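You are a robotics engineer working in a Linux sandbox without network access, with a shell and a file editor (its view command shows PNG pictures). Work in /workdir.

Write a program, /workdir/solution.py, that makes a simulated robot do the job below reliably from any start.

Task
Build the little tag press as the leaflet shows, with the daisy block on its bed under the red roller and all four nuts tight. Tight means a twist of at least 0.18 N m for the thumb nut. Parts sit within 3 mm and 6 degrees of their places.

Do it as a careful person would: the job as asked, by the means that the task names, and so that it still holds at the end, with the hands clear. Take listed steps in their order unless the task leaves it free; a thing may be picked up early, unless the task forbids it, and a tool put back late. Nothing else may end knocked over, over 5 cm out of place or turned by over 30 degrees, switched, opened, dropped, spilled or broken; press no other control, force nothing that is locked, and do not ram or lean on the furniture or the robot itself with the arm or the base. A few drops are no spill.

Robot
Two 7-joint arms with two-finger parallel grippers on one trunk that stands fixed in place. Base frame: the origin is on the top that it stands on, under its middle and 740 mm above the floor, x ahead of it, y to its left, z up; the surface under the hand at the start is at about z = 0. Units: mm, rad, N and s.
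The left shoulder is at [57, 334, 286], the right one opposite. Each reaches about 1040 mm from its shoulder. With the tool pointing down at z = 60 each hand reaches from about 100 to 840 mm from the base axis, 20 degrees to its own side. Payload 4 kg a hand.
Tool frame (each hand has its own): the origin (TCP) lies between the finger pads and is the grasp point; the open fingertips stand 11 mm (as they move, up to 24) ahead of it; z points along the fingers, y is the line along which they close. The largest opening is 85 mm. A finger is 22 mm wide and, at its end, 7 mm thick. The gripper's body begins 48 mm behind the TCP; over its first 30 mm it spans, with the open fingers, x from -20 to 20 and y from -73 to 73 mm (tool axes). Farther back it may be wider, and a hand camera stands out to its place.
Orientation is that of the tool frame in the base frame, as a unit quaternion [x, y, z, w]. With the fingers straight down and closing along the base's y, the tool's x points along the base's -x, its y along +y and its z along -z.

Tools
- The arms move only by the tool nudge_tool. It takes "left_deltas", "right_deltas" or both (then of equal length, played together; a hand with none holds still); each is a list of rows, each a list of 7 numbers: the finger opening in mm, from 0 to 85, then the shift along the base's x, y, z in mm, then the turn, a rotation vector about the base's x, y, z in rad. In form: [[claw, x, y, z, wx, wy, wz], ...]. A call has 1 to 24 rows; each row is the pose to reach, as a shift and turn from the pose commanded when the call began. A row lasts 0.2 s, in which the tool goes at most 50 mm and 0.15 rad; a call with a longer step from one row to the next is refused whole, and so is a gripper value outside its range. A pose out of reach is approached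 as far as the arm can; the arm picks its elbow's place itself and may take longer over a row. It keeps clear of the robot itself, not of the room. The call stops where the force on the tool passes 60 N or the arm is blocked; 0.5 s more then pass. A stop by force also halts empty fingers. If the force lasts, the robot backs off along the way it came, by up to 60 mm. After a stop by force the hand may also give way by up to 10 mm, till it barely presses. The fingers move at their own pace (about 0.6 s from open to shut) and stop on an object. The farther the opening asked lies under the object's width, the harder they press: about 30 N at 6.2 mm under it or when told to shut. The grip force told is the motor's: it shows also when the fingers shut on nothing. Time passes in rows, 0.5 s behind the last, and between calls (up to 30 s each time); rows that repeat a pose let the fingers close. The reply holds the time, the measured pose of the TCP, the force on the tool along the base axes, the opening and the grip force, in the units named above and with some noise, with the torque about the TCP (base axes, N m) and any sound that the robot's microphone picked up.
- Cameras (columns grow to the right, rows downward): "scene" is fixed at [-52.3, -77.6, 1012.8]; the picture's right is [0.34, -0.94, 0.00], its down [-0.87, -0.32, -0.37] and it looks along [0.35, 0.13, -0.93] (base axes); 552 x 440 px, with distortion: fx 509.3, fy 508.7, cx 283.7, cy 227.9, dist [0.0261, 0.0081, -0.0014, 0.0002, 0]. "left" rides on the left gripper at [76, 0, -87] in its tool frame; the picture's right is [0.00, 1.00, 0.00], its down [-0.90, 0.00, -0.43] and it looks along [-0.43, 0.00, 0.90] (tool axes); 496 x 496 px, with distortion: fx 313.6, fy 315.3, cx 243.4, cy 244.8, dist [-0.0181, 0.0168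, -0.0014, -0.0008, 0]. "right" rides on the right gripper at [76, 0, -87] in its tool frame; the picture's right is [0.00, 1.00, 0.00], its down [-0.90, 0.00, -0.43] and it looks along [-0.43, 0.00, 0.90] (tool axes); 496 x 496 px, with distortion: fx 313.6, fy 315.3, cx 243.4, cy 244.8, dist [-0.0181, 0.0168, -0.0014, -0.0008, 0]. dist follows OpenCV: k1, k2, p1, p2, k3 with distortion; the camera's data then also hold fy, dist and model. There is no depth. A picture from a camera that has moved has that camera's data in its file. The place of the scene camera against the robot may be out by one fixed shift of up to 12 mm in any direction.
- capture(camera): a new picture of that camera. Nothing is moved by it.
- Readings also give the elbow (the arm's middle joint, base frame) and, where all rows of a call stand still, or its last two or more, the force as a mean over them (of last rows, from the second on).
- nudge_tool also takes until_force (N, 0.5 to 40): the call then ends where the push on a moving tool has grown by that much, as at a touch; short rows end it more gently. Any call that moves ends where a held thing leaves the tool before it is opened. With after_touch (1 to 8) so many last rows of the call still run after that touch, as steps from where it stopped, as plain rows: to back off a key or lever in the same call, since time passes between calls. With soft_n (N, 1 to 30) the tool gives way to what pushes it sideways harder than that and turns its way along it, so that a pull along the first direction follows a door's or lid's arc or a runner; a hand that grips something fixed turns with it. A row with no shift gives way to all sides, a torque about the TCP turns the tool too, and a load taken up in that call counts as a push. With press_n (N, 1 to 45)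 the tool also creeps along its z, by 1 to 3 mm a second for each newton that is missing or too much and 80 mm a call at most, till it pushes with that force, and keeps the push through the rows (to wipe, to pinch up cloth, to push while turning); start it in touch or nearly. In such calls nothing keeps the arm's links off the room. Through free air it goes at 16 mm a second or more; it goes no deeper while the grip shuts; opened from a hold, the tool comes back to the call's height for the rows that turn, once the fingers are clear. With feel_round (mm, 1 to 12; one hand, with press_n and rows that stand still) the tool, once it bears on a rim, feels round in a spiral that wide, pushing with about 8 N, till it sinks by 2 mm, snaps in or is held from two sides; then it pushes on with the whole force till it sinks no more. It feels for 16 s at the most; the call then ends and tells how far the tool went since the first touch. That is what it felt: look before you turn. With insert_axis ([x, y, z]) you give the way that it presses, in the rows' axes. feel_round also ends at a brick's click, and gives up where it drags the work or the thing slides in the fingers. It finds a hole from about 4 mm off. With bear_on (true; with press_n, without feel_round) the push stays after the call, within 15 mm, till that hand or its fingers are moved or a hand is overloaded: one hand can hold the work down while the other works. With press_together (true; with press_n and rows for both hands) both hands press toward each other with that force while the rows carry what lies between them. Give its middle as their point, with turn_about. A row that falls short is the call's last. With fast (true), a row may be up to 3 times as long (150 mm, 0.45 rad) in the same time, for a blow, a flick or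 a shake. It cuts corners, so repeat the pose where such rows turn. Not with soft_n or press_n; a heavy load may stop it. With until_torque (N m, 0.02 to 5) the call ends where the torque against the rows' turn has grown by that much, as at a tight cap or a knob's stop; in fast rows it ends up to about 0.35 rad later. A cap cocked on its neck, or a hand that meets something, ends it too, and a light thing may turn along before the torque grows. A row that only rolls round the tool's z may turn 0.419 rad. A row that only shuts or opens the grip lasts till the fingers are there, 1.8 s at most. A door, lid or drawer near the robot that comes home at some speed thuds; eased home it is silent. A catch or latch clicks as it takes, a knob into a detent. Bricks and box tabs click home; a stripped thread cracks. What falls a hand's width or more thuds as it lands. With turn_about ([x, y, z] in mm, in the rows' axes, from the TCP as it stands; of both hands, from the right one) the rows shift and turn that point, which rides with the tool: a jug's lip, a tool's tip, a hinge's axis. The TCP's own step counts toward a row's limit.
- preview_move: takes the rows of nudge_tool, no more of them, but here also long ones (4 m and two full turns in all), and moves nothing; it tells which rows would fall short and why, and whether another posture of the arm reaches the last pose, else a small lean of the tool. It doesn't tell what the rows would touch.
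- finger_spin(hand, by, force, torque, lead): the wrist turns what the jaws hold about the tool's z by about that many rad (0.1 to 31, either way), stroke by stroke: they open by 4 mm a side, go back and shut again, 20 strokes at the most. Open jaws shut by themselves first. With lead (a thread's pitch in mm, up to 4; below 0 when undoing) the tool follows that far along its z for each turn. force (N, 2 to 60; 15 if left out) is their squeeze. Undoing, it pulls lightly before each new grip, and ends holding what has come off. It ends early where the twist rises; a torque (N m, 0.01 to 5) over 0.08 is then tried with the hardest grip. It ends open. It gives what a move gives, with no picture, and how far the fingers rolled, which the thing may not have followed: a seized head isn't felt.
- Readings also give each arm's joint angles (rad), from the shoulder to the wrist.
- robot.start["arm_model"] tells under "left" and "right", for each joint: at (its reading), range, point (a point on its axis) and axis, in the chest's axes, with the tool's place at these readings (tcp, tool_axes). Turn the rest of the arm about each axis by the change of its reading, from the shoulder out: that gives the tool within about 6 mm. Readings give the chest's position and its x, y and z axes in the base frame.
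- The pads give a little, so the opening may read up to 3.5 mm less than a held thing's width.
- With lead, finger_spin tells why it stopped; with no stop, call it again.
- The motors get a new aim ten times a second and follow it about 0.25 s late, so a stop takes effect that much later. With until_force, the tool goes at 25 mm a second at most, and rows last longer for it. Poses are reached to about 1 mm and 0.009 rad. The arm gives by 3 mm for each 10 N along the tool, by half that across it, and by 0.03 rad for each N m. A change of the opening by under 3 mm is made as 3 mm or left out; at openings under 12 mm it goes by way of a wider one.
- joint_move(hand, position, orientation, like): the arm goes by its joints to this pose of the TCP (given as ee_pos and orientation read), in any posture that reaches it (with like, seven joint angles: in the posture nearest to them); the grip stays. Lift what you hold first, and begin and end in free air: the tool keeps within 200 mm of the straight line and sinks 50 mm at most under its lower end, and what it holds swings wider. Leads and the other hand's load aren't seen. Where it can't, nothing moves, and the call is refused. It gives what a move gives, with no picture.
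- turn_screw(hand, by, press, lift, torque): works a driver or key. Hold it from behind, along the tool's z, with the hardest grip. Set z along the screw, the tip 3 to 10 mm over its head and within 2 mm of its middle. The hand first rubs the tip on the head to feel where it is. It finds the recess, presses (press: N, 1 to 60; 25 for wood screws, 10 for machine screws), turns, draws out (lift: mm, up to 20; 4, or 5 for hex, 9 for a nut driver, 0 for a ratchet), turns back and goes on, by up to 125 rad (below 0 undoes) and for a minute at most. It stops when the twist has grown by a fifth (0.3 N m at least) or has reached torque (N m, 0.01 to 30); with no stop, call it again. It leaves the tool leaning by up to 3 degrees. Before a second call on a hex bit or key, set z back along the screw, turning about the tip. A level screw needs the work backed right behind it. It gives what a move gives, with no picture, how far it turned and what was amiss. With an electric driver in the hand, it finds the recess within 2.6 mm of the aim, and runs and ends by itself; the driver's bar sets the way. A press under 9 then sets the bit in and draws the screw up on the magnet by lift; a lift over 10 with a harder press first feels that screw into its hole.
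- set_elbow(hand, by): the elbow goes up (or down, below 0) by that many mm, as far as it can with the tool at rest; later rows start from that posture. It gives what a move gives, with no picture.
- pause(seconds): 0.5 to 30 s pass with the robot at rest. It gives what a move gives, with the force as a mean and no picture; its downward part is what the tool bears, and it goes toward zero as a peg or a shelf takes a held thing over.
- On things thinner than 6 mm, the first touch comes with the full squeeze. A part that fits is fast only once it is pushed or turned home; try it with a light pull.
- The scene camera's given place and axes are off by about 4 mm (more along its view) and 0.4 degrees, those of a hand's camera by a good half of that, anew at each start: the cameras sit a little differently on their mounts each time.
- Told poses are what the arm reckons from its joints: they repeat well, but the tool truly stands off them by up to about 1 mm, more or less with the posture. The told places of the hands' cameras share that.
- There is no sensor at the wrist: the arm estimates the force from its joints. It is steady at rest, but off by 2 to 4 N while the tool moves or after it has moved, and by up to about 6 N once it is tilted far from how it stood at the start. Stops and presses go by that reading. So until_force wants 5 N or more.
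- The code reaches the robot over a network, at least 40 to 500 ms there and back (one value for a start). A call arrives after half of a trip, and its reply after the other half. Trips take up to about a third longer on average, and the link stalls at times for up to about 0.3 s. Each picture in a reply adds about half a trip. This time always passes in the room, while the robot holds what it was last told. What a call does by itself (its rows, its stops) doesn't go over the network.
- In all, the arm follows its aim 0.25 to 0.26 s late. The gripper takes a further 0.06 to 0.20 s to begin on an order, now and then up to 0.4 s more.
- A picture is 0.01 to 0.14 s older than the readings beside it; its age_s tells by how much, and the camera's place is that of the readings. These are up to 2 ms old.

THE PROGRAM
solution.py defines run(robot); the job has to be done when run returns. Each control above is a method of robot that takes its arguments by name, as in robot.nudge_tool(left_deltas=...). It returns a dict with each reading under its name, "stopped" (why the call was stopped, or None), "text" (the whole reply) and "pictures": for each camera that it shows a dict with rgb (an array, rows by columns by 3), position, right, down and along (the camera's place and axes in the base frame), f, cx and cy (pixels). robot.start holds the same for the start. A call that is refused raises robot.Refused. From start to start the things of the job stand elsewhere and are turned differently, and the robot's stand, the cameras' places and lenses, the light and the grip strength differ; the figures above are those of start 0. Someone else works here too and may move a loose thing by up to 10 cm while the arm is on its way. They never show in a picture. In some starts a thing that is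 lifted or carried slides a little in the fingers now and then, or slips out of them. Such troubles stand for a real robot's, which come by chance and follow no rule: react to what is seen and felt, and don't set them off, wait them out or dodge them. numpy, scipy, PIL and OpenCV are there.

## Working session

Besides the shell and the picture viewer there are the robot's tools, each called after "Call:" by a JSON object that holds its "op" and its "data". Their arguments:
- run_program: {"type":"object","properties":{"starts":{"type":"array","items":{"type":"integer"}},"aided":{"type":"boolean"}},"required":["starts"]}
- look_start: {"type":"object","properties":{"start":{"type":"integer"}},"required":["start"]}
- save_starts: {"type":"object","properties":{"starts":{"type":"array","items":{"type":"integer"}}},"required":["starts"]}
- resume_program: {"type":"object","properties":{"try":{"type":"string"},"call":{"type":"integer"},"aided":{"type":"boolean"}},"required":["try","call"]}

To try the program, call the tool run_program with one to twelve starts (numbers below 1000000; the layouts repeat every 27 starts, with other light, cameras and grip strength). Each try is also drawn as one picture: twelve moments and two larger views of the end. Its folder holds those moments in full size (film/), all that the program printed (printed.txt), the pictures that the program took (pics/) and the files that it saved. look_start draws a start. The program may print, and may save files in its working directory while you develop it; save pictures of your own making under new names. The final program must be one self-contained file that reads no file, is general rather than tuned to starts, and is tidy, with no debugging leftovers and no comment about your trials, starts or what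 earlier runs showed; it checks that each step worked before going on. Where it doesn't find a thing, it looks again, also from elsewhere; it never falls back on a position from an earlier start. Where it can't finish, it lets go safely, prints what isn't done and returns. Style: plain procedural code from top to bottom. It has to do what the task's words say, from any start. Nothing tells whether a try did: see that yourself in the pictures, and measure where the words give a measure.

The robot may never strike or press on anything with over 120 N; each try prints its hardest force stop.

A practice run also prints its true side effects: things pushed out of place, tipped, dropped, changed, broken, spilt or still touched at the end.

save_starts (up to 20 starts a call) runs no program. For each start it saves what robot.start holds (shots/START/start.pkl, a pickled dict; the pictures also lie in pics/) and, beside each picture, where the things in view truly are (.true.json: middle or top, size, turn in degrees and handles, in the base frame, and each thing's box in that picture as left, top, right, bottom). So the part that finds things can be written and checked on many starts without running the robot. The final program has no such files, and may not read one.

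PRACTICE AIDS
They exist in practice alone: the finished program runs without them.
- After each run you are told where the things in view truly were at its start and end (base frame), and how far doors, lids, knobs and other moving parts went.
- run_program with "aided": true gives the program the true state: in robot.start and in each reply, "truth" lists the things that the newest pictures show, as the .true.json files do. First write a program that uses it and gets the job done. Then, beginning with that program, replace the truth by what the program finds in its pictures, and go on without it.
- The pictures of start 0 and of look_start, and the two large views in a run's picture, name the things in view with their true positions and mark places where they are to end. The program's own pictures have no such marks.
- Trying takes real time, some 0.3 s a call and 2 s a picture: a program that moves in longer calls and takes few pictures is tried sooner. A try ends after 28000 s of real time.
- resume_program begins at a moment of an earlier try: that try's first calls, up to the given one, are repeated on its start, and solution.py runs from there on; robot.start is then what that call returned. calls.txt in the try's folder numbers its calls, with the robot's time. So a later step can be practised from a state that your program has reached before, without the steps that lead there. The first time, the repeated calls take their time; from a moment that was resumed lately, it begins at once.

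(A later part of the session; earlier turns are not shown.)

View /workdir/v/m2.png

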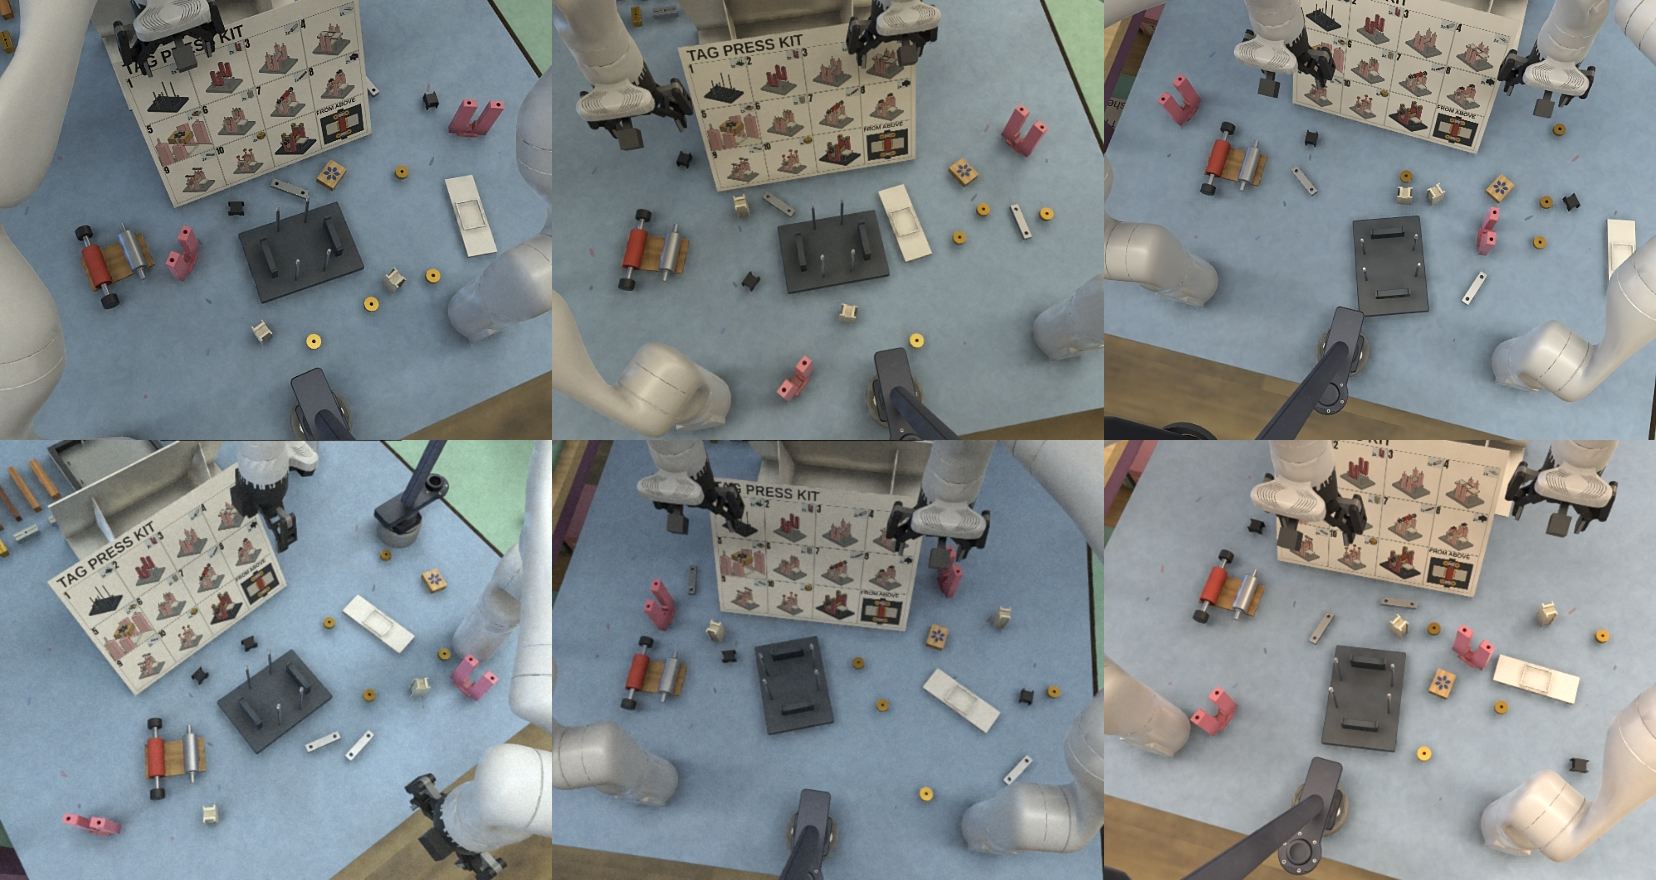

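View /workdir/v/m3.png

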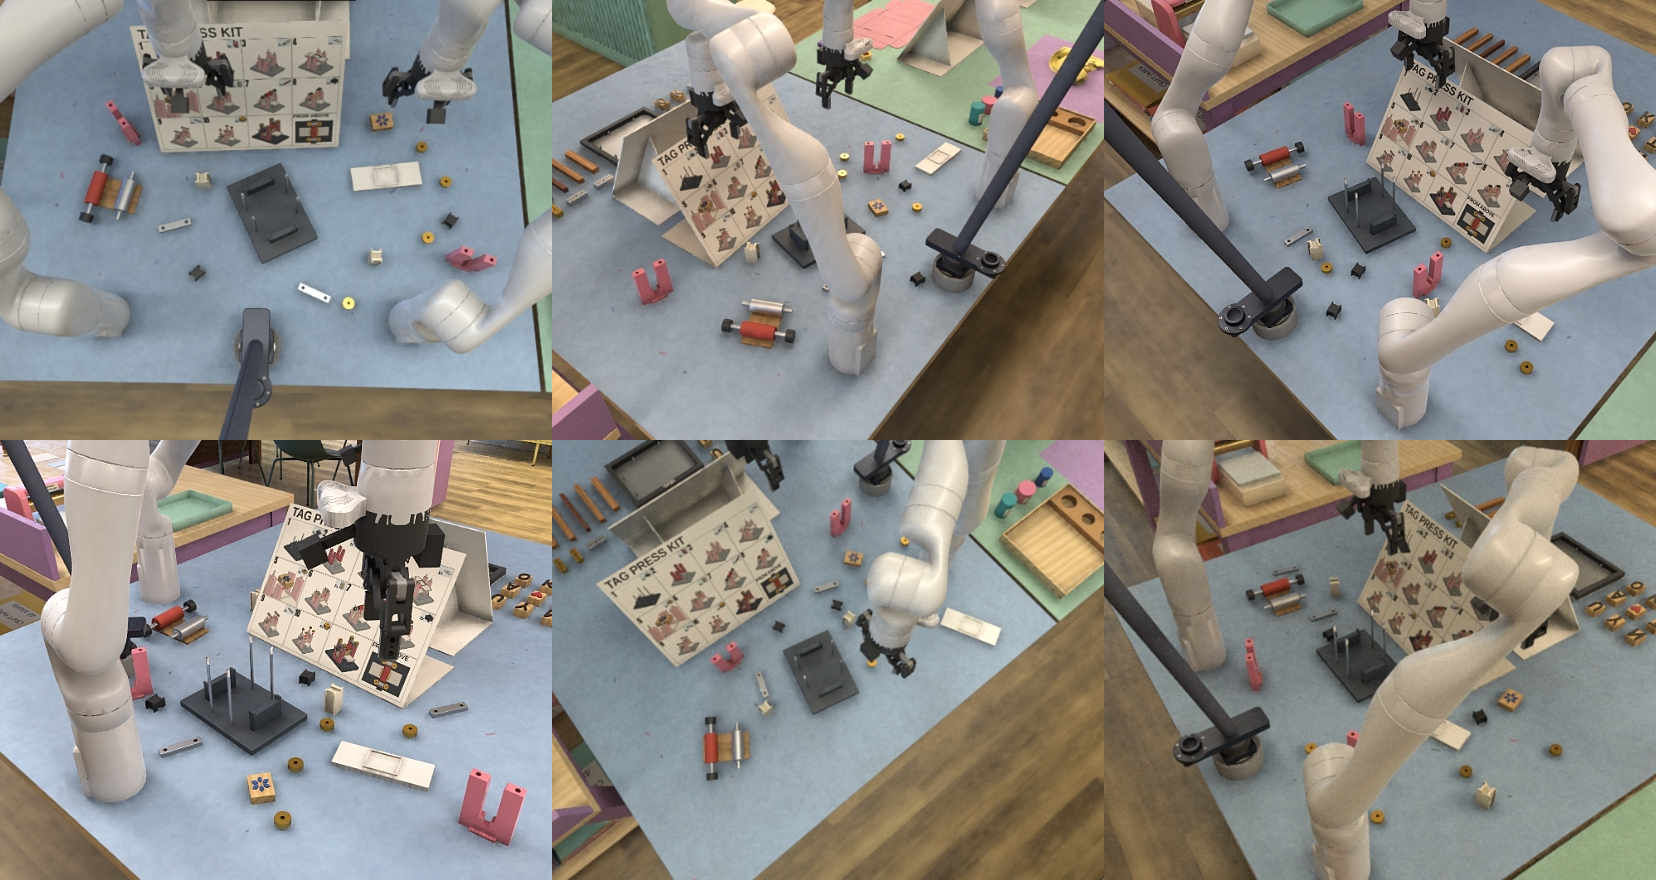

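```bash
cd /workdir; cat > plotlay.py <<'E'
import json,glob,numpy as np,cv2,pickle
def truth(i):
    out=[]
    for f in glob.glob(f'shots/{i}/pics/*.true.json'):
        for t in json.load(open(f))['things']:
            if not any(o['name']==t['name'] and o['centre']==t['centre'] for o in out): out.append(t)
    return out
col={'tag press base':(60,60,60),'side frame':(150,100,255),'bearing block':(150,200,200),'pressure block':(0,0,0),'bridge bar':(160,160,160),'steel roller':(200,120,120),'rubber roller':(0,0,220),'press bed':(100,200,100),'daisy relief block':(255,0,0),'thumb nut':(0,170,220)}
if __name__=='__main__':
  tiles=[]
  for i in range(27):
    T=truth(i); s=0.22
    im=np.full((230,410,3),255,np.uint8)
    P=lambda x,y:(int(205-y*s),int(200-x*s))
    for y in(330,-330): cv2.circle(im,P(60,y),int(46*s),(0,128,0),1)
    cv2.circle(im,P(0,0),int(46*s),(0,128,0),1)
    for t in T:
        c=t['centre'];a=np.radians(t['yaw']);w,h=t['size'][:2]
        if t['tilt']>45: w,h=t['size'][0],t['size'][2]
        pts=[P(c[0]+np.cos(a)*u*w/2-np.sin(a)*v*h/2,c[1]+np.sin(a)*u*w/2+np.cos(a)*v*h/2) for u,v in((1,1),(1,-1),(-1,-1),(-1,1))]
        cv2.fillPoly(im,[np.array(pts)],col.get(t['name'],(255,0,255)))
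    cv2.putText(im,f'{i} n={len(T)}',(5,15),0,0.5,(0,0,0))
    cv2.rectangle(im,(0,0),(409,229),(0,0,0))
    tiles.append(im)
    b=[t for t in T if t['name']=='tag press base']
    xy=np.array([t['centre'][:2] for t in T])
    print(i,len(T),b[0]['centre'],b[0]['yaw'],xy.min(0),xy.max(0),[(t['centre'],t['yaw']) for t in T if 'roller' in t['name']])
  tiles.append(tiles[0]*0)
  cv2.imwrite('v/lay.png',np.vstack([np.hstack(tiles[r*4:r*4+4]) for r in range(7)]))
  import collections
  S=collections.defaultdict(set)
  for i in range(40):
    for t in truth(i): S[t['name']].add((tuple(t['size']),t['tilt'],tuple(t['foot_top_z']),tuple(k for k in t)))
  for k,v in S.items(): print(k,v)
E
python3 plotlay.py
```

```text
0 16 [347.0, 102.0, 69.0] 113.0 [ 133. -298.] [566. 496.] [([273.0, 428.0, 21.0], -89.0), ([272.0, 496.0, 22.0], -89.0)]
1 16 [505.0, 305.0, 69.0] 180.0 [20. 98.] [910. 477.] [([850.0, 269.0, 21.0], -152.0), ([910.0, 301.0, 22.0], -152.0)]
2 16 [256.0, 528.0, 69.0] 168.0 [23. 97.] [805. 528.] [([731.0, 269.0, 21.0], 155.0), ([793.0, 240.0, 22.0], 155.0)]
3 16 [302.0, 19.0, 69.0] -86.0 [ 130. -425.] [615. 397.] [([207.0, 342.0, 21.0], -125.0), ([247.0, 397.0, 22.0], -125.0)]
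4 16 [215.0, 68.0, 69.0] -1.0 [  55. -378.] [488. 511.] [([327.0, 443.0, 21.0], -95.0), ([333.0, 511.0, 22.0], -95.0)]
5 16 [264.0, 83.0, 69.0] 88.0 [ 111. -383.] [466. 422.] [([363.0, 360.0, 21.0], -67.0), ([336.0, 422.0, 22.0], -67.0)]
6 16 [234.0, -223.0, 69.0] -24.0 [  -4. -453.] [710. 189.] [([189.0, 7.0, 21.0], -44.0), ([140.0, 54.0, 22.0], -44.0)]
7 16 [309.0, 67.0, 69.0] 1.0 [ 120. -454.] [514. 454.] [([309.0, 390.0, 21.0], -71.0), ([286.0, 454.0, 22.0], -71.0)]
8 16 [295.0, 84.0, 69.0] -4.0 [ 124. -327.] [570. 482.] [([289.0, 419.0, 21.0], -68.0), ([263.0, 482.0, 22.0], -68.0)]
9 16 [308.0, -100.0, 69.0] 136.0 [  29. -492.] [739. 232.] [([152.0, 115.0, 21.0], -33.0), ([94.0, 151.0, 22.0], -33.0)]
10 16 [313.0, 88.0, 69.0] -95.0 [ 108. -427.] [444. 501.] [([296.0, 429.0, 21.0], -68.0), ([270.0, 492.0, 22.0], -68.0)]
11 16 [282.0, -12.0, 69.0] -91.0 [  85. -424.] [600. 381.] [([374.0, 314.0, 21.0], -80.0), ([361.0, 381.0, 22.0], -80.0)]
12 16 [285.0, -87.0, 69.0] -93.0 [ 123. -501.] [574. 267.] [([401.0, 199.0, 21.0], -87.0), ([398.0, 267.0, 22.0], -87.0)]
13 16 [295.0, 55.0, 69.0] -90.0 [  60. -377.] [552. 432.] [([346.0, 366.0, 21.0], -106.0), ([364.0, 432.0, 22.0], -106.0)]
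14 16 [188.0, -46.0, 69.0] -161.0 [ 185. -501.] [568. 469.] [([323.0, 295.0, 21.0], -89.0), ([321.0, 363.0, 22.0], -89.0)]
15 16 [492.0, 186.0, 69.0] -178.0 [27. 42.] [909. 394.] [([696.0, 185.0, 21.0], 152.0), ([756.0, 153.0, 22.0], 152.0)]
16 16 [299.0, 87.0, 69.0] -161.0 [ 106. -462.] [591. 418.] [([277.0, 350.0, 21.0], -89.0), ([276.0, 418.0, 22.0], -89.0)]
17 16 [222.0, -18.0, 69.0] 9.0 [ 111. -438.] [528. 345.] [([365.0, 277.0, 21.0], -90.0), ([365.0, 345.0, 22.0], -90.0)]
18 16 [299.0, -22.0, 69.0] 26.0 [  96. -452.] [530. 380.] [([330.0, 314.0, 21.0], -102.0), ([344.0, 380.0, 22.0], -102.0)]
19 16 [341.0, 90.0, 69.0] -104.0 [  59. -400.] [514. 475.] [([278.0, 353.0, 21.0], -64.0), ([248.0, 414.0, 22.0], -64.0)]
20 16 [353.0, 64.0, 69.0] -105.0 [ 103. -458.] [520. 381.] [([286.0, 316.0, 21.0], -107.0), ([306.0, 381.0, 22.0], -107.0)]
21 16 [263.0, -169.0, 69.0] -48.0 [  51. -468.] [645. 235.] [([145.0, 128.0, 21.0], -40.0), ([94.0, 172.0, 22.0], -40.0)]
22 16 [510.0, 373.0, 69.0] -103.0 [100.  56.] [859. 535.] [([802.0, 397.0, 21.0], 147.0), ([859.0, 360.0, 22.0], 147.0)]
23 16 [357.0, 95.0, 69.0] 90.0 [ 127. -361.] [581. 534.] [([306.0, 395.0, 21.0], -95.0), ([312.0, 463.0, 22.0], -95.0)]
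24 16 [277.0, -167.0, 69.0] -97.0 [ 136. -624.] [551. 275.] [([320.0, 62.0, 21.0], -77.0), ([304.0, 128.0, 22.0], -77.0)]
25 16 [295.0, -99.0, 69.0] 38.0 [  90. -509.] [664. 183.] [([130.0, 129.0, 21.0], -54.0), ([90.0, 183.0, 22.0], -54.0)]
26 16 [222.0, -13.0, 69.0] -2.0 [ 104. -417.] [598. 482.] [([338.0, 297.0, 21.0], -94.0), ([344.0, 365.0, 22.0], -94.0)]
tag press base {((200.0, 140.0, 138.0), 0, (0.0, 138.0), ('name', 'centre', 'size', 'yaw', 'tilt', 'foot_top_z', 'box'))}
side frame {((74.0, 28.0, 100.0), 0, (0.0, 100.0), ('name', 'centre', 'size', 'yaw', 'tilt', 'foot_top_z')), ((74.0, 28.0, 100.0), 0, (0.0, 100.0), ('name', 'centre', 'size', 'yaw', 'tilt', 'foot_top_z', 'box'))}
bearing block {((30.0, 22.0, 50.0), 0, (0.0, 51.0), ('name', 'centre', 'size', 'yaw', 'tilt', 'foot_top_z', 'box')), ((30.0, 22.0, 50.0), 0, (0.0, 51.0), ('name', 'centre', 'size', 'yaw', 'tilt', 'foot_top_z'))}
pressure block {((30.0, 22.0, 19.0), 0, (0.0, 19.0), ('name', 'centre', 'size', 'yaw', 'tilt', 'foot_top_z')), ((30.0, 22.0, 19.0), 0, (0.0, 19.0), ('name', 'centre', 'size', 'yaw', 'tilt', 'foot_top_z', 'box'))}
bridge bar {((74.0, 16.0, 10.0), 0, (0.0, 10.0), ('name', 'centre', 'size', 'yaw', 'tilt', 'foot_top_z', 'box')), ((74.0, 16.0, 10.0), 0, (0.0, 10.0), ('name', 'centre', 'size', 'yaw', 'tilt', 'foot_top_z'))}
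steel roller {((29.0, 29.0, 116.0), 90, (6.0, 35.0), ('name', 'centre', 'size', 'yaw', 'tilt', 'foot_top_z', 'box'))}
rubber roller {((31.0, 31.0, 160.0), 90, (6.0, 37.0), ('name', 'centre', 'size', 'yaw', 'tilt', 'foot_top_z', 'box'))}
press bed {((160.0, 56.0, 14.0), 0, (0.0, 14.0), ('name', 'centre', 'size', 'yaw', 'tilt', 'foot_top_z', 'box'))}
daisy relief block {((50.0, 38.0, 18.0), 0, (0.0, 18.0), ('name', 'centre', 'size', 'yaw', 'tilt', 'foot_top_z')), ((50.0, 38.0, 18.0), 0, (0.0, 18.0), ('name', 'centre', 'size', 'yaw', 'tilt', 'foot_top_z', 'box'))}
thumb nut {((26.0, 26.0, 15.0), 0, (0.0, 15.0), ('name', 'centre', 'size', 'yaw', 'tilt', 'foot_top_z', 'box')), ((26.0, 26.0, 15.0), 0, (0.0, 15.0), ('name', 'centre', 'size', 'yaw', 'tilt', 'foot_top_z'))}
leaflet {((420.0, 193.0, 265.0), 0, (0.0, 265.0), ('name', 'centre', 'size', 'yaw', 'tilt', 'foot_top_z', 'box'))}
roller rest {((120.0, 70.0, 9.0), 0, (0.0, 9.0), ('name', 'centre', 'size', 'yaw', 'tilt', 'foot_top_z', 'box'))}
```

View /workdir/v/lay.png

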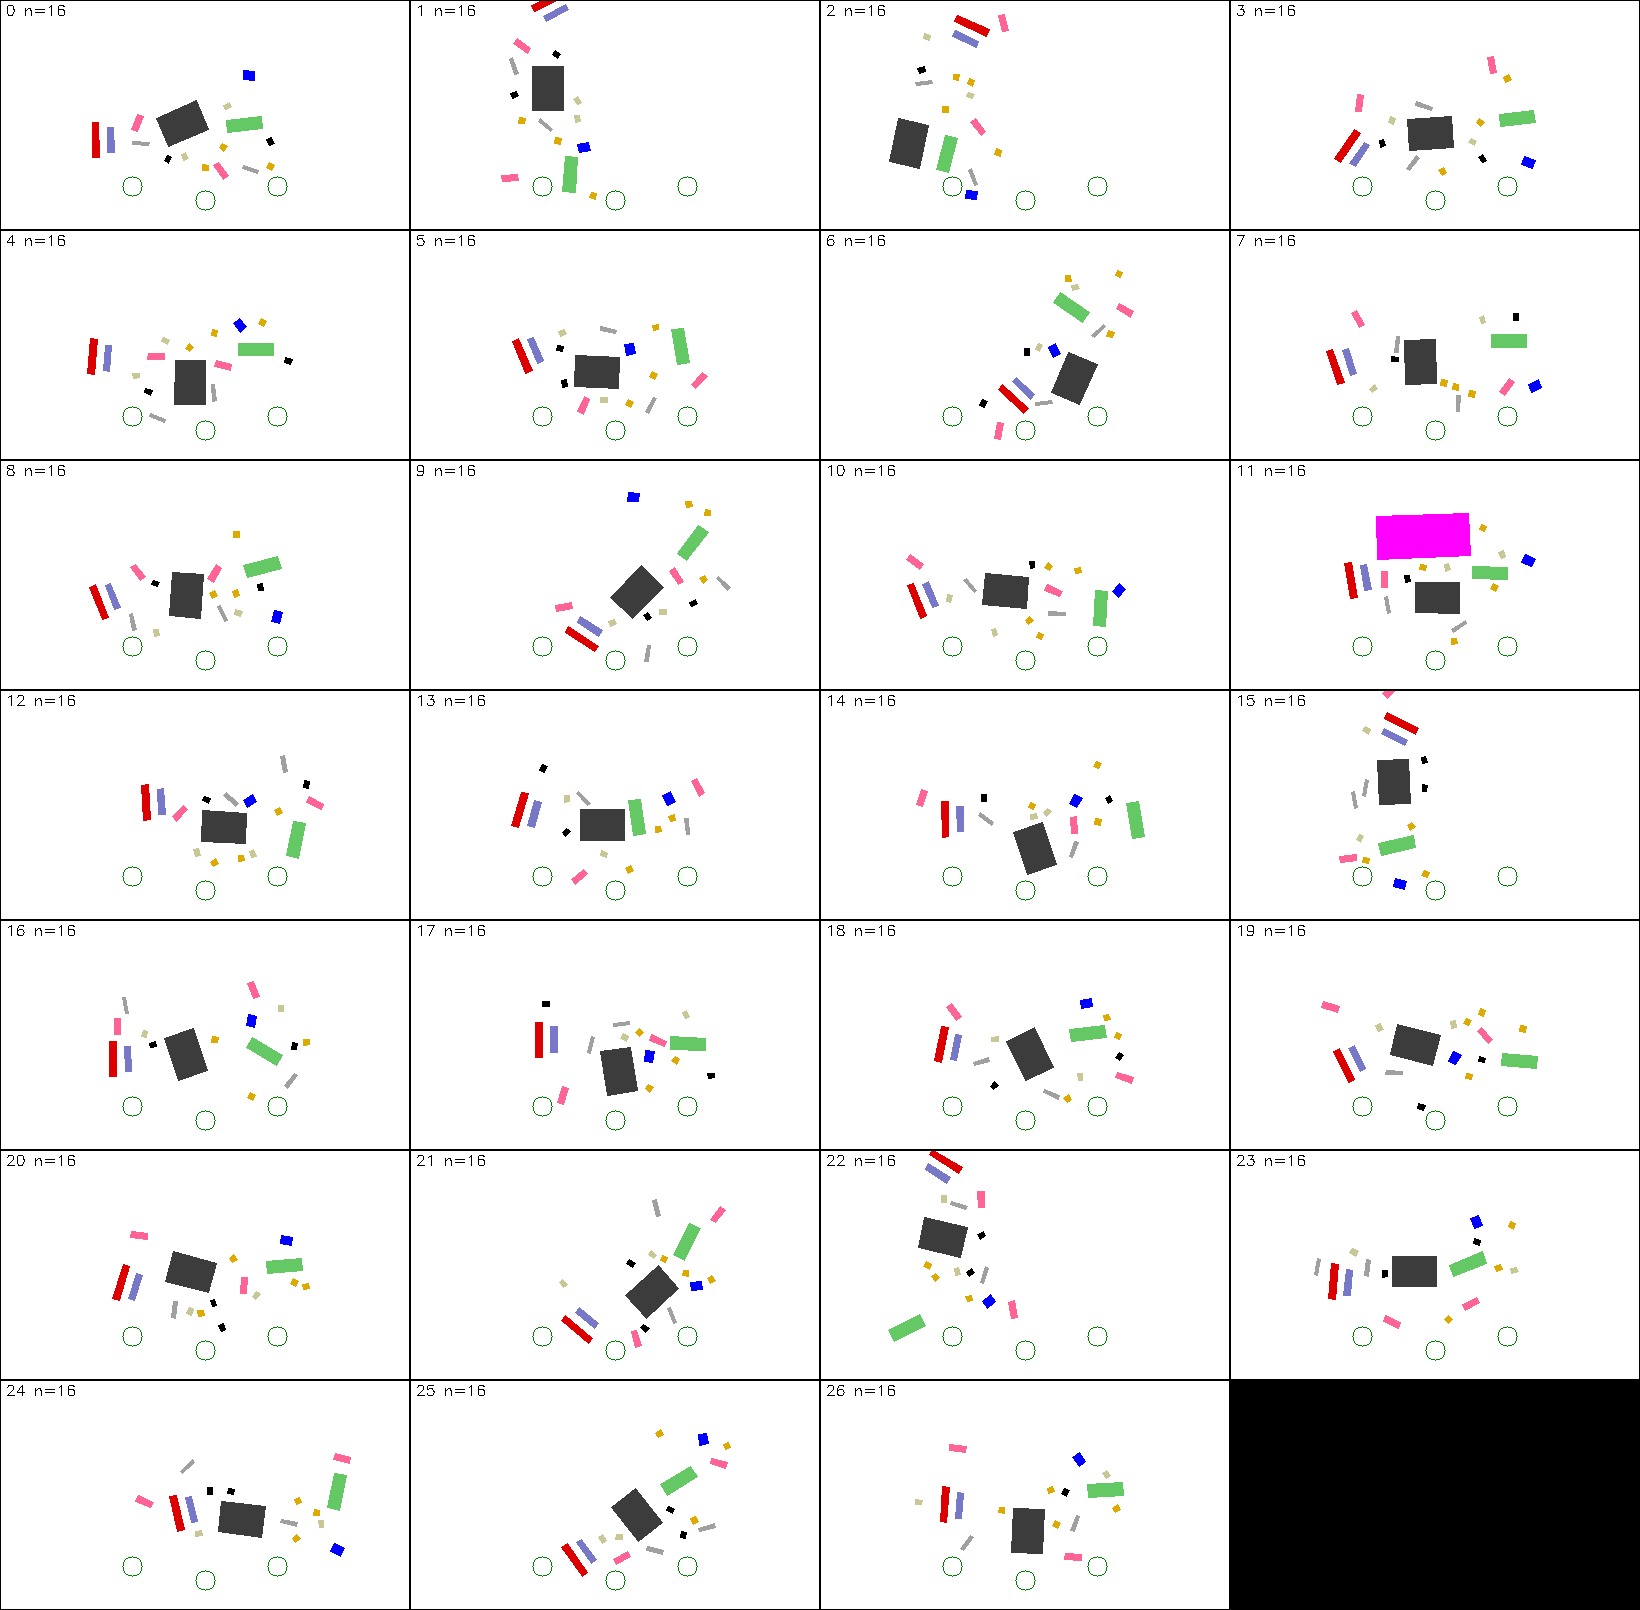

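```bash
cd /workdir; cat > lib0.py <<'E'
import numpy as np, cv2, pickle, time
from scipy.spatial.transform import Rotation as Rot
np.set_printoptions(suppress=True, precision=2, linewidth=200)
S={}
def take(r):
    S['r']=r
    return r
def pose(h):
    r=S['r']
    return np.array(r[h+'_ee_pos'],float), Rot.from_quat(r[h+'_orientation']).as_matrix()
def down(yaw):
    return Rot.from_euler('z',yaw).as_matrix()@np.diag([-1.,1,-1])
def move(robot,h,p,R,claw=None,step=40,turn=0.13,**kw):
    for it in range(6):
        p0,R0=pose(h)
        c=S['r'][h+'_opening'] if claw is None else claw
        c=min(85,max(0,c))
        d=np.array(p)-p0; w=Rot.from_matrix(R@R0.T).as_rotvec()
        n=int(max(1,np.ceil(np.linalg.norm(d)/step),np.ceil(np.linalg.norm(w)/turn)))
        rows=[[c,*(d*k/n),*(w*k/n)] for k in range(1,min(n,24)+1)]
        r=take(robot.nudge_tool(**{h+'_deltas':[[float(x) for x in q] for q in rows]},**kw))
        if n<=24 or r['stopped']: break
    return r
CAMP=np.array([76.,0,-87]); 
def cam_to_tool(cpos,along,downv):
    a=np.array(along,float);a/=np.linalg.norm(a)
    d=np.array(downv,float);d-=a*(a@d);d/=np.linalg.norm(d)
    C=np.column_stack([np.cross(d,a),d,a])
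    Ct=np.column_stack([[0,1,0],[-0.9016,0,-0.4325],[-0.4325,0,0.9016]])
    R=C@Ct.T
    u,_,vt=np.linalg.svd(R);R=u@vt
    return np.array(cpos)-R@CAMP,R
E
cat > ex1.py <<'E'
def run(robot):
    take(robot.start)
    for t in robot.start['truth']: print(t)
    t0=time.time()
    p,R=pose('left')
    r=move(robot,'left',p+[-100,100,100],R)
    print(r['text']); print(r.keys(), r['pictures'].keys(), time.time()-t0)
    for t in r.get('truth',[]): print(t)
    r=robot.capture(camera='left')
    print(r['text']); print(r.keys(), time.time()-t0)
    for t in r.get('truth',[]): print(t)
    r=robot.preview_move(left_deltas=[[85,600,0,0,0,0,0],[85,-300,0,-300,0,0,3]])
    print(r)
    r=robot.preview_move(left_deltas=[[85,0,0,0,0,0,1.5],[85,0,0,0,0,0,3],[85,0,0,0,0,0,4.5],[85,0,0,0,0,0,6]])
    print(r)
    print(dir(robot))
E
cat lib0.py ex1.py > solution.py
```

```text
(no output)
```

Call:
{"op": "run_program", "data": {"starts": [11], "aided": true}}

```text
start 11: the program ran to its end; ended at 2 s after 4 calls; force stops 0; side effects: none; picture: runs/003_start11/film.png
truly, at the start (base frame, mm): tag press base middle [282.0, -12.0, 69.0], turned -91.0 degrees; side frame middle [366.0, 230.0, 50.0], turned -1.0 degrees; bearing block middle [421.0, -56.0, 25.0], turned -165.0 degrees; pressure block middle [369.0, 124.0, 9.0], turned 7.0 degrees; bridge bar middle [249.0, 215.0, 5.0], turned 11.0 degrees; bearing block middle [479.0, -305.0, 25.0], turned -158.0 degrees; bridge bar middle [151.0, -110.0, 5.0], turned -57.0 degrees; steel roller middle [374.0, 314.0, 21.0], turned -80.0 degrees; rubber roller middle [361.0, 381.0, 22.0], turned -80.0 degrees; press bed middle [396.0, -250.0, 7.0], turned -91.0 degrees; daisy relief block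 middle [451.0, -424.0, 9.0], turned -116.0 degrees; thumb nut middle [420.0, 55.0, 8.0], turned -99.0 degrees; thumb nut middle [600.0, -219.0, 8.0], turned 69.0 degrees; thumb nut middle [328.0, -270.0, 8.0], turned 150.0 degrees; thumb nut middle [85.0, -88.0, 8.0], turned 9.0 degrees; leaflet middle [562.0, 54.0, 133.0], turned -88.0 degrees
truly, at the end (base frame, mm): tag press base middle [282.0, -12.0, 69.0], turned -91.0 degrees; side frame middle [366.0, 230.0, 50.0], turned -1.0 degrees; bearing block middle [421.0, -56.0, 25.0], turned -165.0 degrees; pressure block middle [369.0, 124.0, 9.0], turned 7.0 degrees; bridge bar middle [249.0, 215.0, 5.0], turned 11.0 degrees; bearing block middle [479.0, -305.0, 25.0], turned -158.0 degrees; bridge bar middle [151.0, -110.0, 5.0], turned -57.0 degrees; steel roller middle [374.0, 314.0, 21.0], turned -80.0 degrees; rubber roller middle [361.0, 381.0, 22.0], turned -80.0 degrees; press bed middle [396.0, -250.0, 7.0], turned -91.0 degrees; daisy relief block middle [451.0, -424.0, 9.0], turned -116.0 degrees; thumb nut middle [420.0, 55.0, 8.0], turned -99.0 degrees; thumb nut middle [600.0, -219.0, 8.0], turned 69.0 degrees; thumb nut middle [328.0, -270.0, 8.0], turned 150.0 degrees; thumb nut middle [85.0, -88.0, 8.0], turned 9.0 degrees; leaflet middle [562.0, 54.0, 133.0], turned -88.0 degrees
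: [366.0, 230.0, 50.0], 'size': [74.0, 28.0, 100.0], 'yaw': -1.0, 'tilt': 0, 'foot_top_z': [0.0, 100.0]}, {'name': 'bearing block', 'centre': [421.0, -56.0, 25.0], 'size': [30.0, 22.0, 50.0], 'yaw': -165.0, 'tilt': 0, 'foot_top_z': [0.0, 51.0]}, {'name': 'pressure block', 'centre': [369.0, 124.0, 9.0], 'size': [30.0, 22.0, 19.0], 'yaw': 7.0, 'tilt': 0, 'foot_top_z': [0.0, 19.0]}, {'name': 'bridge bar', 'centre': [249.0, 215.0, 5.0], 'size': [74.0, 16.0, 10.0], 'yaw': 11.0, 'tilt': 0, 'foot_top_z': [0.0, 10.0]}, {'name': 'bearing block', 'centre': [479.0, -305.0, 25.0], 'size': [30.0, 22.0, 50.0], 'yaw': -158.0, 'tilt': 0, 'foot_top_z': [0.0, 51.0]}, {'name': 'bridge bar', 'centre': [151.0, -110.0, 5.0], 'size': [74.0, 16.0, 10.0], 'yaw': -57.0, 'tilt': 0, 'foot_top_z': [0.0, 10.0]}, {'name': 'steel roller', 'centre': [374.0, 314.0, 21.0], 'size': [29.0, 29.0, 116.0], 'yaw': -80.0, 'tilt': 90, 'foot_top_z': [6.0, 35.0]}, {'name': 'rubber roller', 'centre': [361.0, 381.0, 22.0], 'size': [31.0, 31.0, 160.0], 'yaw': -80.0, 'tilt': 90, 'foot_top_z': [6.0, 37.0]}, {'name': 'press bed', 'centre': [396.0, -250.0, 7.0], 'size': [160.0, 56.0, 14.0], 'yaw': -91.0, 'tilt': 0, 'foot_top_z': [0.0, 14.0]}, {'name': 'daisy relief block', 'centre': [451.0, -424.0, 9.0], 'size': [50.0, 38.0, 18.0], 'yaw': -116.0, 'tilt': 0, 'foot_top_z': [0.0, 18.0]}, {'name': 'thumb nut', 'centre': [420.0, 55.0, 8.0], 'size': [26.0, 26.0, 15.0], 'yaw': -99.0, 'tilt': 0, 'foot_top_z': [0.0, 15.0]}, {'name': 'thumb nut', 'centre': [600.0, -219.0, 8.0], 'size': [26.0, 26.0, 15.0], 'yaw': 69.0, 'tilt': 0, 'foot_top_z': [0.0, 15.0]}, {'name': 'thumb nut', 'centre': [328.0, -270.0, 8.0], 'size': [26.0, 26.0, 15.0], 'yaw': 150.0, 'tilt': 0, 'foot_top_z': [0.0, 15.0]}, {'name': 'thumb nut', 'centre': [85.0, -88.0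, 8.0], 'size': [26.0, 26.0, 15.0], 'yaw': 9.0, 'tilt': 0, 'foot_top_z': [0.0, 15.0]}, {'name': 'leaflet', 'centre': [562.0, 54.0, 133.0], 'size': [420.0, 193.0, 265.0], 'yaw': -88.0, 'tilt': 0, 'foot_top_z': [0.0, 265.0]}], 'pictures': {}}
['Refused', '__class__', '__delattr__', '__dict__', '__dir__', '__doc__', '__eq__', '__firstlineno__', '__format__', '__ge__', '__getattr__', '__getattribute__', '__getstate__', '__gt__', '__hash__', '__init__', '__init_subclass__', '__le__', '__lt__', '__module__', '__ne__', '__new__', '__reduce__', '__reduce_ex__', '__repr__', '__setattr__', '__sizeof__', '__static_attributes__', '__str__', '__subclasshook__', '__weakref__', '_answer', '_n', 'start']
```

```bash
cd /workdir; ls -R runs/003_start11; cut -c1-600 runs/003_start11/printed.txt | grep -v "^{'name" | head -90; cat runs/003_start11/calls.txt | cut -c1-200
```

```text
runs/003_start11:
calls.txt
film
film.png
pics
printed.txt
solution.py

runs/003_start11/film:
00_0s.png
01_0s.png
02_0s.png
03_0s.png
04_0s.png
05_0s.png
06_2s.png
07_2s.png
08_2s.png
09_2s.png
10_2s.png
11_2s.png

runs/003_start11/pics:
000_left.json
000_left.png
000_right.json
000_right.png
000_scene.json
000_scene.png
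002_left.json
002_left.png
t: 1.6
left_ee_pos: [440.7, 150.7, 432.0]
left_orientation: [-0.001, 1.0, -0.001, 0.002]
left_ft_force: [0.2, -1.5, -0.2]
left_torque: [0.13, -0.08, 0.08]
left_opening: 85.3
left_gripper_force: 0.1
left_joint angles: [0.162, 0.29, -0.412, 1.14, 0.115, 1.73, 2.601]
left_elbow: [176.9, 317.0, 690.0]
right_ee_pos: [413.0, -353.4, 308.8]
right_orientation: [0.0, 1.0, 0.0, 0.001]
right_ft_force: [0.0, 0.3, 0.1]
right_torque: [-0.05, 0.06, -0.01]
right_opening: 85.3
right_gripper_force: 0.1
right_joint angles: [2.011, -0.705, 1.333, 1.751, 0.682, 1.583, 2.405]
right_elbow: [183.1, -568.0, 609.9]
left joints allow a turn about the tool's z of: [0.524, -5.934]
chest position: [0.0, -0.0, 285.8]
chest axes: [[1.0, 0.0, 0.0], [0.0, 1.0, 0.0], [0.0, 0.0, 1.0]]
dict_keys(['stopped', 'text', 't', 'left_ee_pos', 'left_orientation', 'left_ft_force', 'left_torque', 'left_opening', 'left_gripper_force', 'left_joint angles', 'left_elbow', 'right_ee_pos', 'right_orientation', 'right_ft_force', 'right_torque', 'right_opening', 'right_gripper_force', 'right_joint angles', 'right_elbow', "left joints allow a turn about the tool's z of", 'chest position', 'chest axes', 'truth', 'pictures']) dict_keys([]) 1.7295362949371338
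taken
dict_keys(['stopped', 'text', 'taken', 'truth', 'pictures']) 2.567657947540283
{'stopped': None, 'text': 'left hand would fall short: row 1, 2 (row 1: joint 6 at its end (1 is at the shoulder); short by 439.0 mm and 0.017 rad; another posture of the arm reaches the last pose)', 'left hand would fall short': 'row 1, 2 (row 1: joint 6 at its end (1 is at the shoulder); short by 439.0 mm and 0.017 rad; another posture of the arm reaches the last pose)', 'truth': [{'name': 'tag press base', 'centre': [282.0, -12.0, 69.0], 'size': [200.0, 140.0, 138.0], 'yaw': -91.0, 'tilt': 0, 'foot_top_z': [0.0, 138.0]}, {'name': 'side frame', 'centre': [366.0, 230.0, 50.0], 'size': [74.0, 
{'stopped': None, 'text': 'every row is in reach', 'every row is in reach': '', 'truth': [{'name': 'tag press base', 'centre': [282.0, -12.0, 69.0], 'size': [200.0, 140.0, 138.0], 'yaw': -91.0, 'tilt': 0, 'foot_top_z': [0.0, 138.0]}, {'name': 'side frame', 'centre': [366.0, 230.0, 50.0], 'size': [74.0, 28.0, 100.0], 'yaw': -1.0, 'tilt': 0, 'foot_top_z': [0.0, 100.0]}, {'name': 'bearing block', 'centre': [421.0, -56.0, 25.0], 'size': [30.0, 22.0, 50.0], 'yaw': -165.0, 'tilt': 0, 'foot_top_z': [0.0, 51.0]}, {'name': 'pressure block', 'centre': [369.0, 124.0, 9.0], 'size': [30.0, 22.0, 19.0], 'ya
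['Refused', '__class__', '__delattr__', '__dict__', '__dir__', '__doc__', '__eq__', '__firstlineno__', '__format__', '__ge__', '__getattr__', '__getattribute__', '__getstate__', '__gt__', '__hash__', '__init__', '__init_subclass__', '__le__', '__lt__', '__module__', '__ne__', '__new__', '__reduce__', '__reduce_ex__', '__repr__', '__setattr__', '__sizeof__', '__static_attributes__', '__str__', '__subclasshook__', '__weakref__', '_answer', '_n', 'start']
1 1.6 s nudge_tool
2 1.6 s capture
3 1.7 s preview_move
4 1.8 s preview_move
```

```bash
cd /workdir; cat > ex1.py <<'E'
def run(robot):
    take(robot.start)
    a=np.radians(2.0)
    fw=np.array([np.cos(a),np.sin(a),0]); lf=np.array([-np.sin(a),np.cos(a),0])
    foot=np.array([562,54,0.])-fw*96
    up=fw*0.452+np.array([0,0,0.892])
    pics=[]
    p,R=pose('right'); move(robot,'right',p+[-50,-150,50],R)
    p,R=pose('left'); move(robot,'left',p+[-150,100,50],R)
    for row,(s,ang) in enumerate([(215,58),(130,55),(50,45)]):
        for col in ([150,50,-50,-150] if row%2==0 else [-150,-50,50,150]):
            tgt=foot+up*s+lf*col
            an=np.radians(ang)
            al=fw*np.sin(an)+np.array([0,0,-np.cos(an)])
            dn=fw*np.cos(an)+np.array([0,0,np.sin(an)])
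            c=tgt-al*(150 if row<2 else 170)+dn*10
            p,R=cam_to_tool(c,al,dn)
            r=move(robot,'left',p,R,85)
            print(row,col,r['stopped'],p,pose('left')[0])
            pics.append(robot.capture(camera='left')['pictures']['left'])
    pickle.dump(pics,open('leaf.pkl','wb'))
E
cat lib0.py ex1.py > solution.py
```

```text
(no output)
```

Call:
{"op": "run_program", "data": {"starts": [11]}}

```text
start 11: the program ran to its end; ended at 22 s after 26 calls; force stops 0; side effects: none; picture: runs/004_start11/film.png
truly, at the start (base frame, mm): tag press base middle [282.0, -12.0, 69.0], turned -91.0 degrees; side frame middle [366.0, 230.0, 50.0], turned -1.0 degrees; bearing block middle [421.0, -56.0, 25.0], turned -165.0 degrees; pressure block middle [369.0, 124.0, 9.0], turned 7.0 degrees; bridge bar middle [249.0, 215.0, 5.0], turned 11.0 degrees; bearing block middle [479.0, -305.0, 25.0], turned -158.0 degrees; bridge bar middle [151.0, -110.0, 5.0], turned -57.0 degrees; steel roller middle [374.0, 314.0, 21.0], turned -80.0 degrees; rubber roller middle [361.0, 381.0, 22.0], turned -80.0 degrees; press bed middle [396.0, -250.0, 7.0], turned -91.0 degrees; daisy relief block middle [451.0, -424.0, 9.0], turned -116.0 degrees; thumb nut middle [420.0, 55.0, 8.0], turned -99.0 degrees; thumb nut middle [600.0, -219.0, 8.0], turned 69.0 degrees; thumb nut middle [328.0, -270.0, 8.0], turned 150.0 degrees; thumb nut middle [85.0, -88.0, 8.0], turned 9.0 degrees; leaflet middle [562.0, 54.0, 133.0], turned -88.0 degrees
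truly, at the end (base frame, mm): tag press base middle [282.0, -12.0, 69.0], turned -91.0 degrees; side frame middle [366.0, 230.0, 50.0], turned -1.0 degrees; bearing block middle [421.0, -56.0, 25.0], turned -165.0 degrees; pressure block middle [369.0, 124.0, 9.0], turned 7.0 degrees; bridge bar middle [249.0, 215.0, 5.0], turned 11.0 degrees; side frame middle [214.0, -333.0, 50.0], turned 120.0 degrees; bearing block middle [479.0, -305.0, 25.0], turned -158.0 degrees; bridge bar middle [151.0, -110.0, 5.0], turned -57.0 degrees; steel roller middle [374.0, 314.0, 21.0], turned -80.0 degrees; rubber roller middle [361.0, 381.0, 22.0], turned -80.0 degrees; press bed middle [396.0, -250.0, 7.0], turned -91.0 degrees; daisy relief block middle [451.0, -424.0, 9.0], turned -116.0 degrees; thumb nut middle [420.0, 55.0, 8.0], turned -99.0 degrees; thumb nut middle [600.0, -219.0, 8.0], turned 69.0 degrees; thumb nut middle [328.0, -270.0, 8.0], turned 150.0 degrees; thumb nut middle [85.0, -88.0, 8.0], turned 9.0 degrees
0 150 None [546.81 203.56 246.96] [547.2 203.4 246.8]
0 50 None [550.3  103.62 246.96] [549.8 103.5 246.7]
0 -50 None [553.79   3.68 246.96] [553.7   3.2 247. ]
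0 -150 None [557.28 -96.26 246.96] [557.4 -95.9 247.4]
1 -150 None [521.79 -97.5  171.65] [521.9 -97.5 172.1]
1 -50 None [518.3    2.44 171.65] [517.7   2.4 171.6]
1 50 None [514.81 102.38 171.65] [514.9 102.1 171.4]
1 150 None [511.32 202.32 171.65] [511.6 202.4 171.8]
2 150 None [470.84 200.91 115.02] [471.4 201.2 115. ]
2 50 None [474.33 100.97 115.02] [473.9 101.9 115.4]
2 -50 None [477.82   1.03 115.02] [477.3   0.7 114. ]
2 -150 None [481.31 -98.91 115.02] [482.  -98.9 116.2]
```

```bash
cd /workdir; ls runs/004_start11; python3 -c "
import pickle,cv2,numpy as np
P=pickle.load(open('runs/004_start11/leaf.pkl','rb'))
order=[0,1,2,3,7,6,5,4,8,9,10,11]
ims=[cv2.resize(cv2.rotate(P[i]['rgb'][:,:,::-1],cv2.ROTATE_180)[120:400,100:410],None,fx=2.6,fy=2.6,interpolation=cv2.INTER_CUBIC) for i in order]
for g in range(3):
    a=ims[g*4:g*4+4]
    cv2.imwrite(f'v/leaf{g}.png',np.vstack([np.hstack(a[:2]),np.hstack(a[2:])]))
"
```

```text
calls.txt
film
film.png
leaf.pkl
pics
printed.txt
solution.py
```

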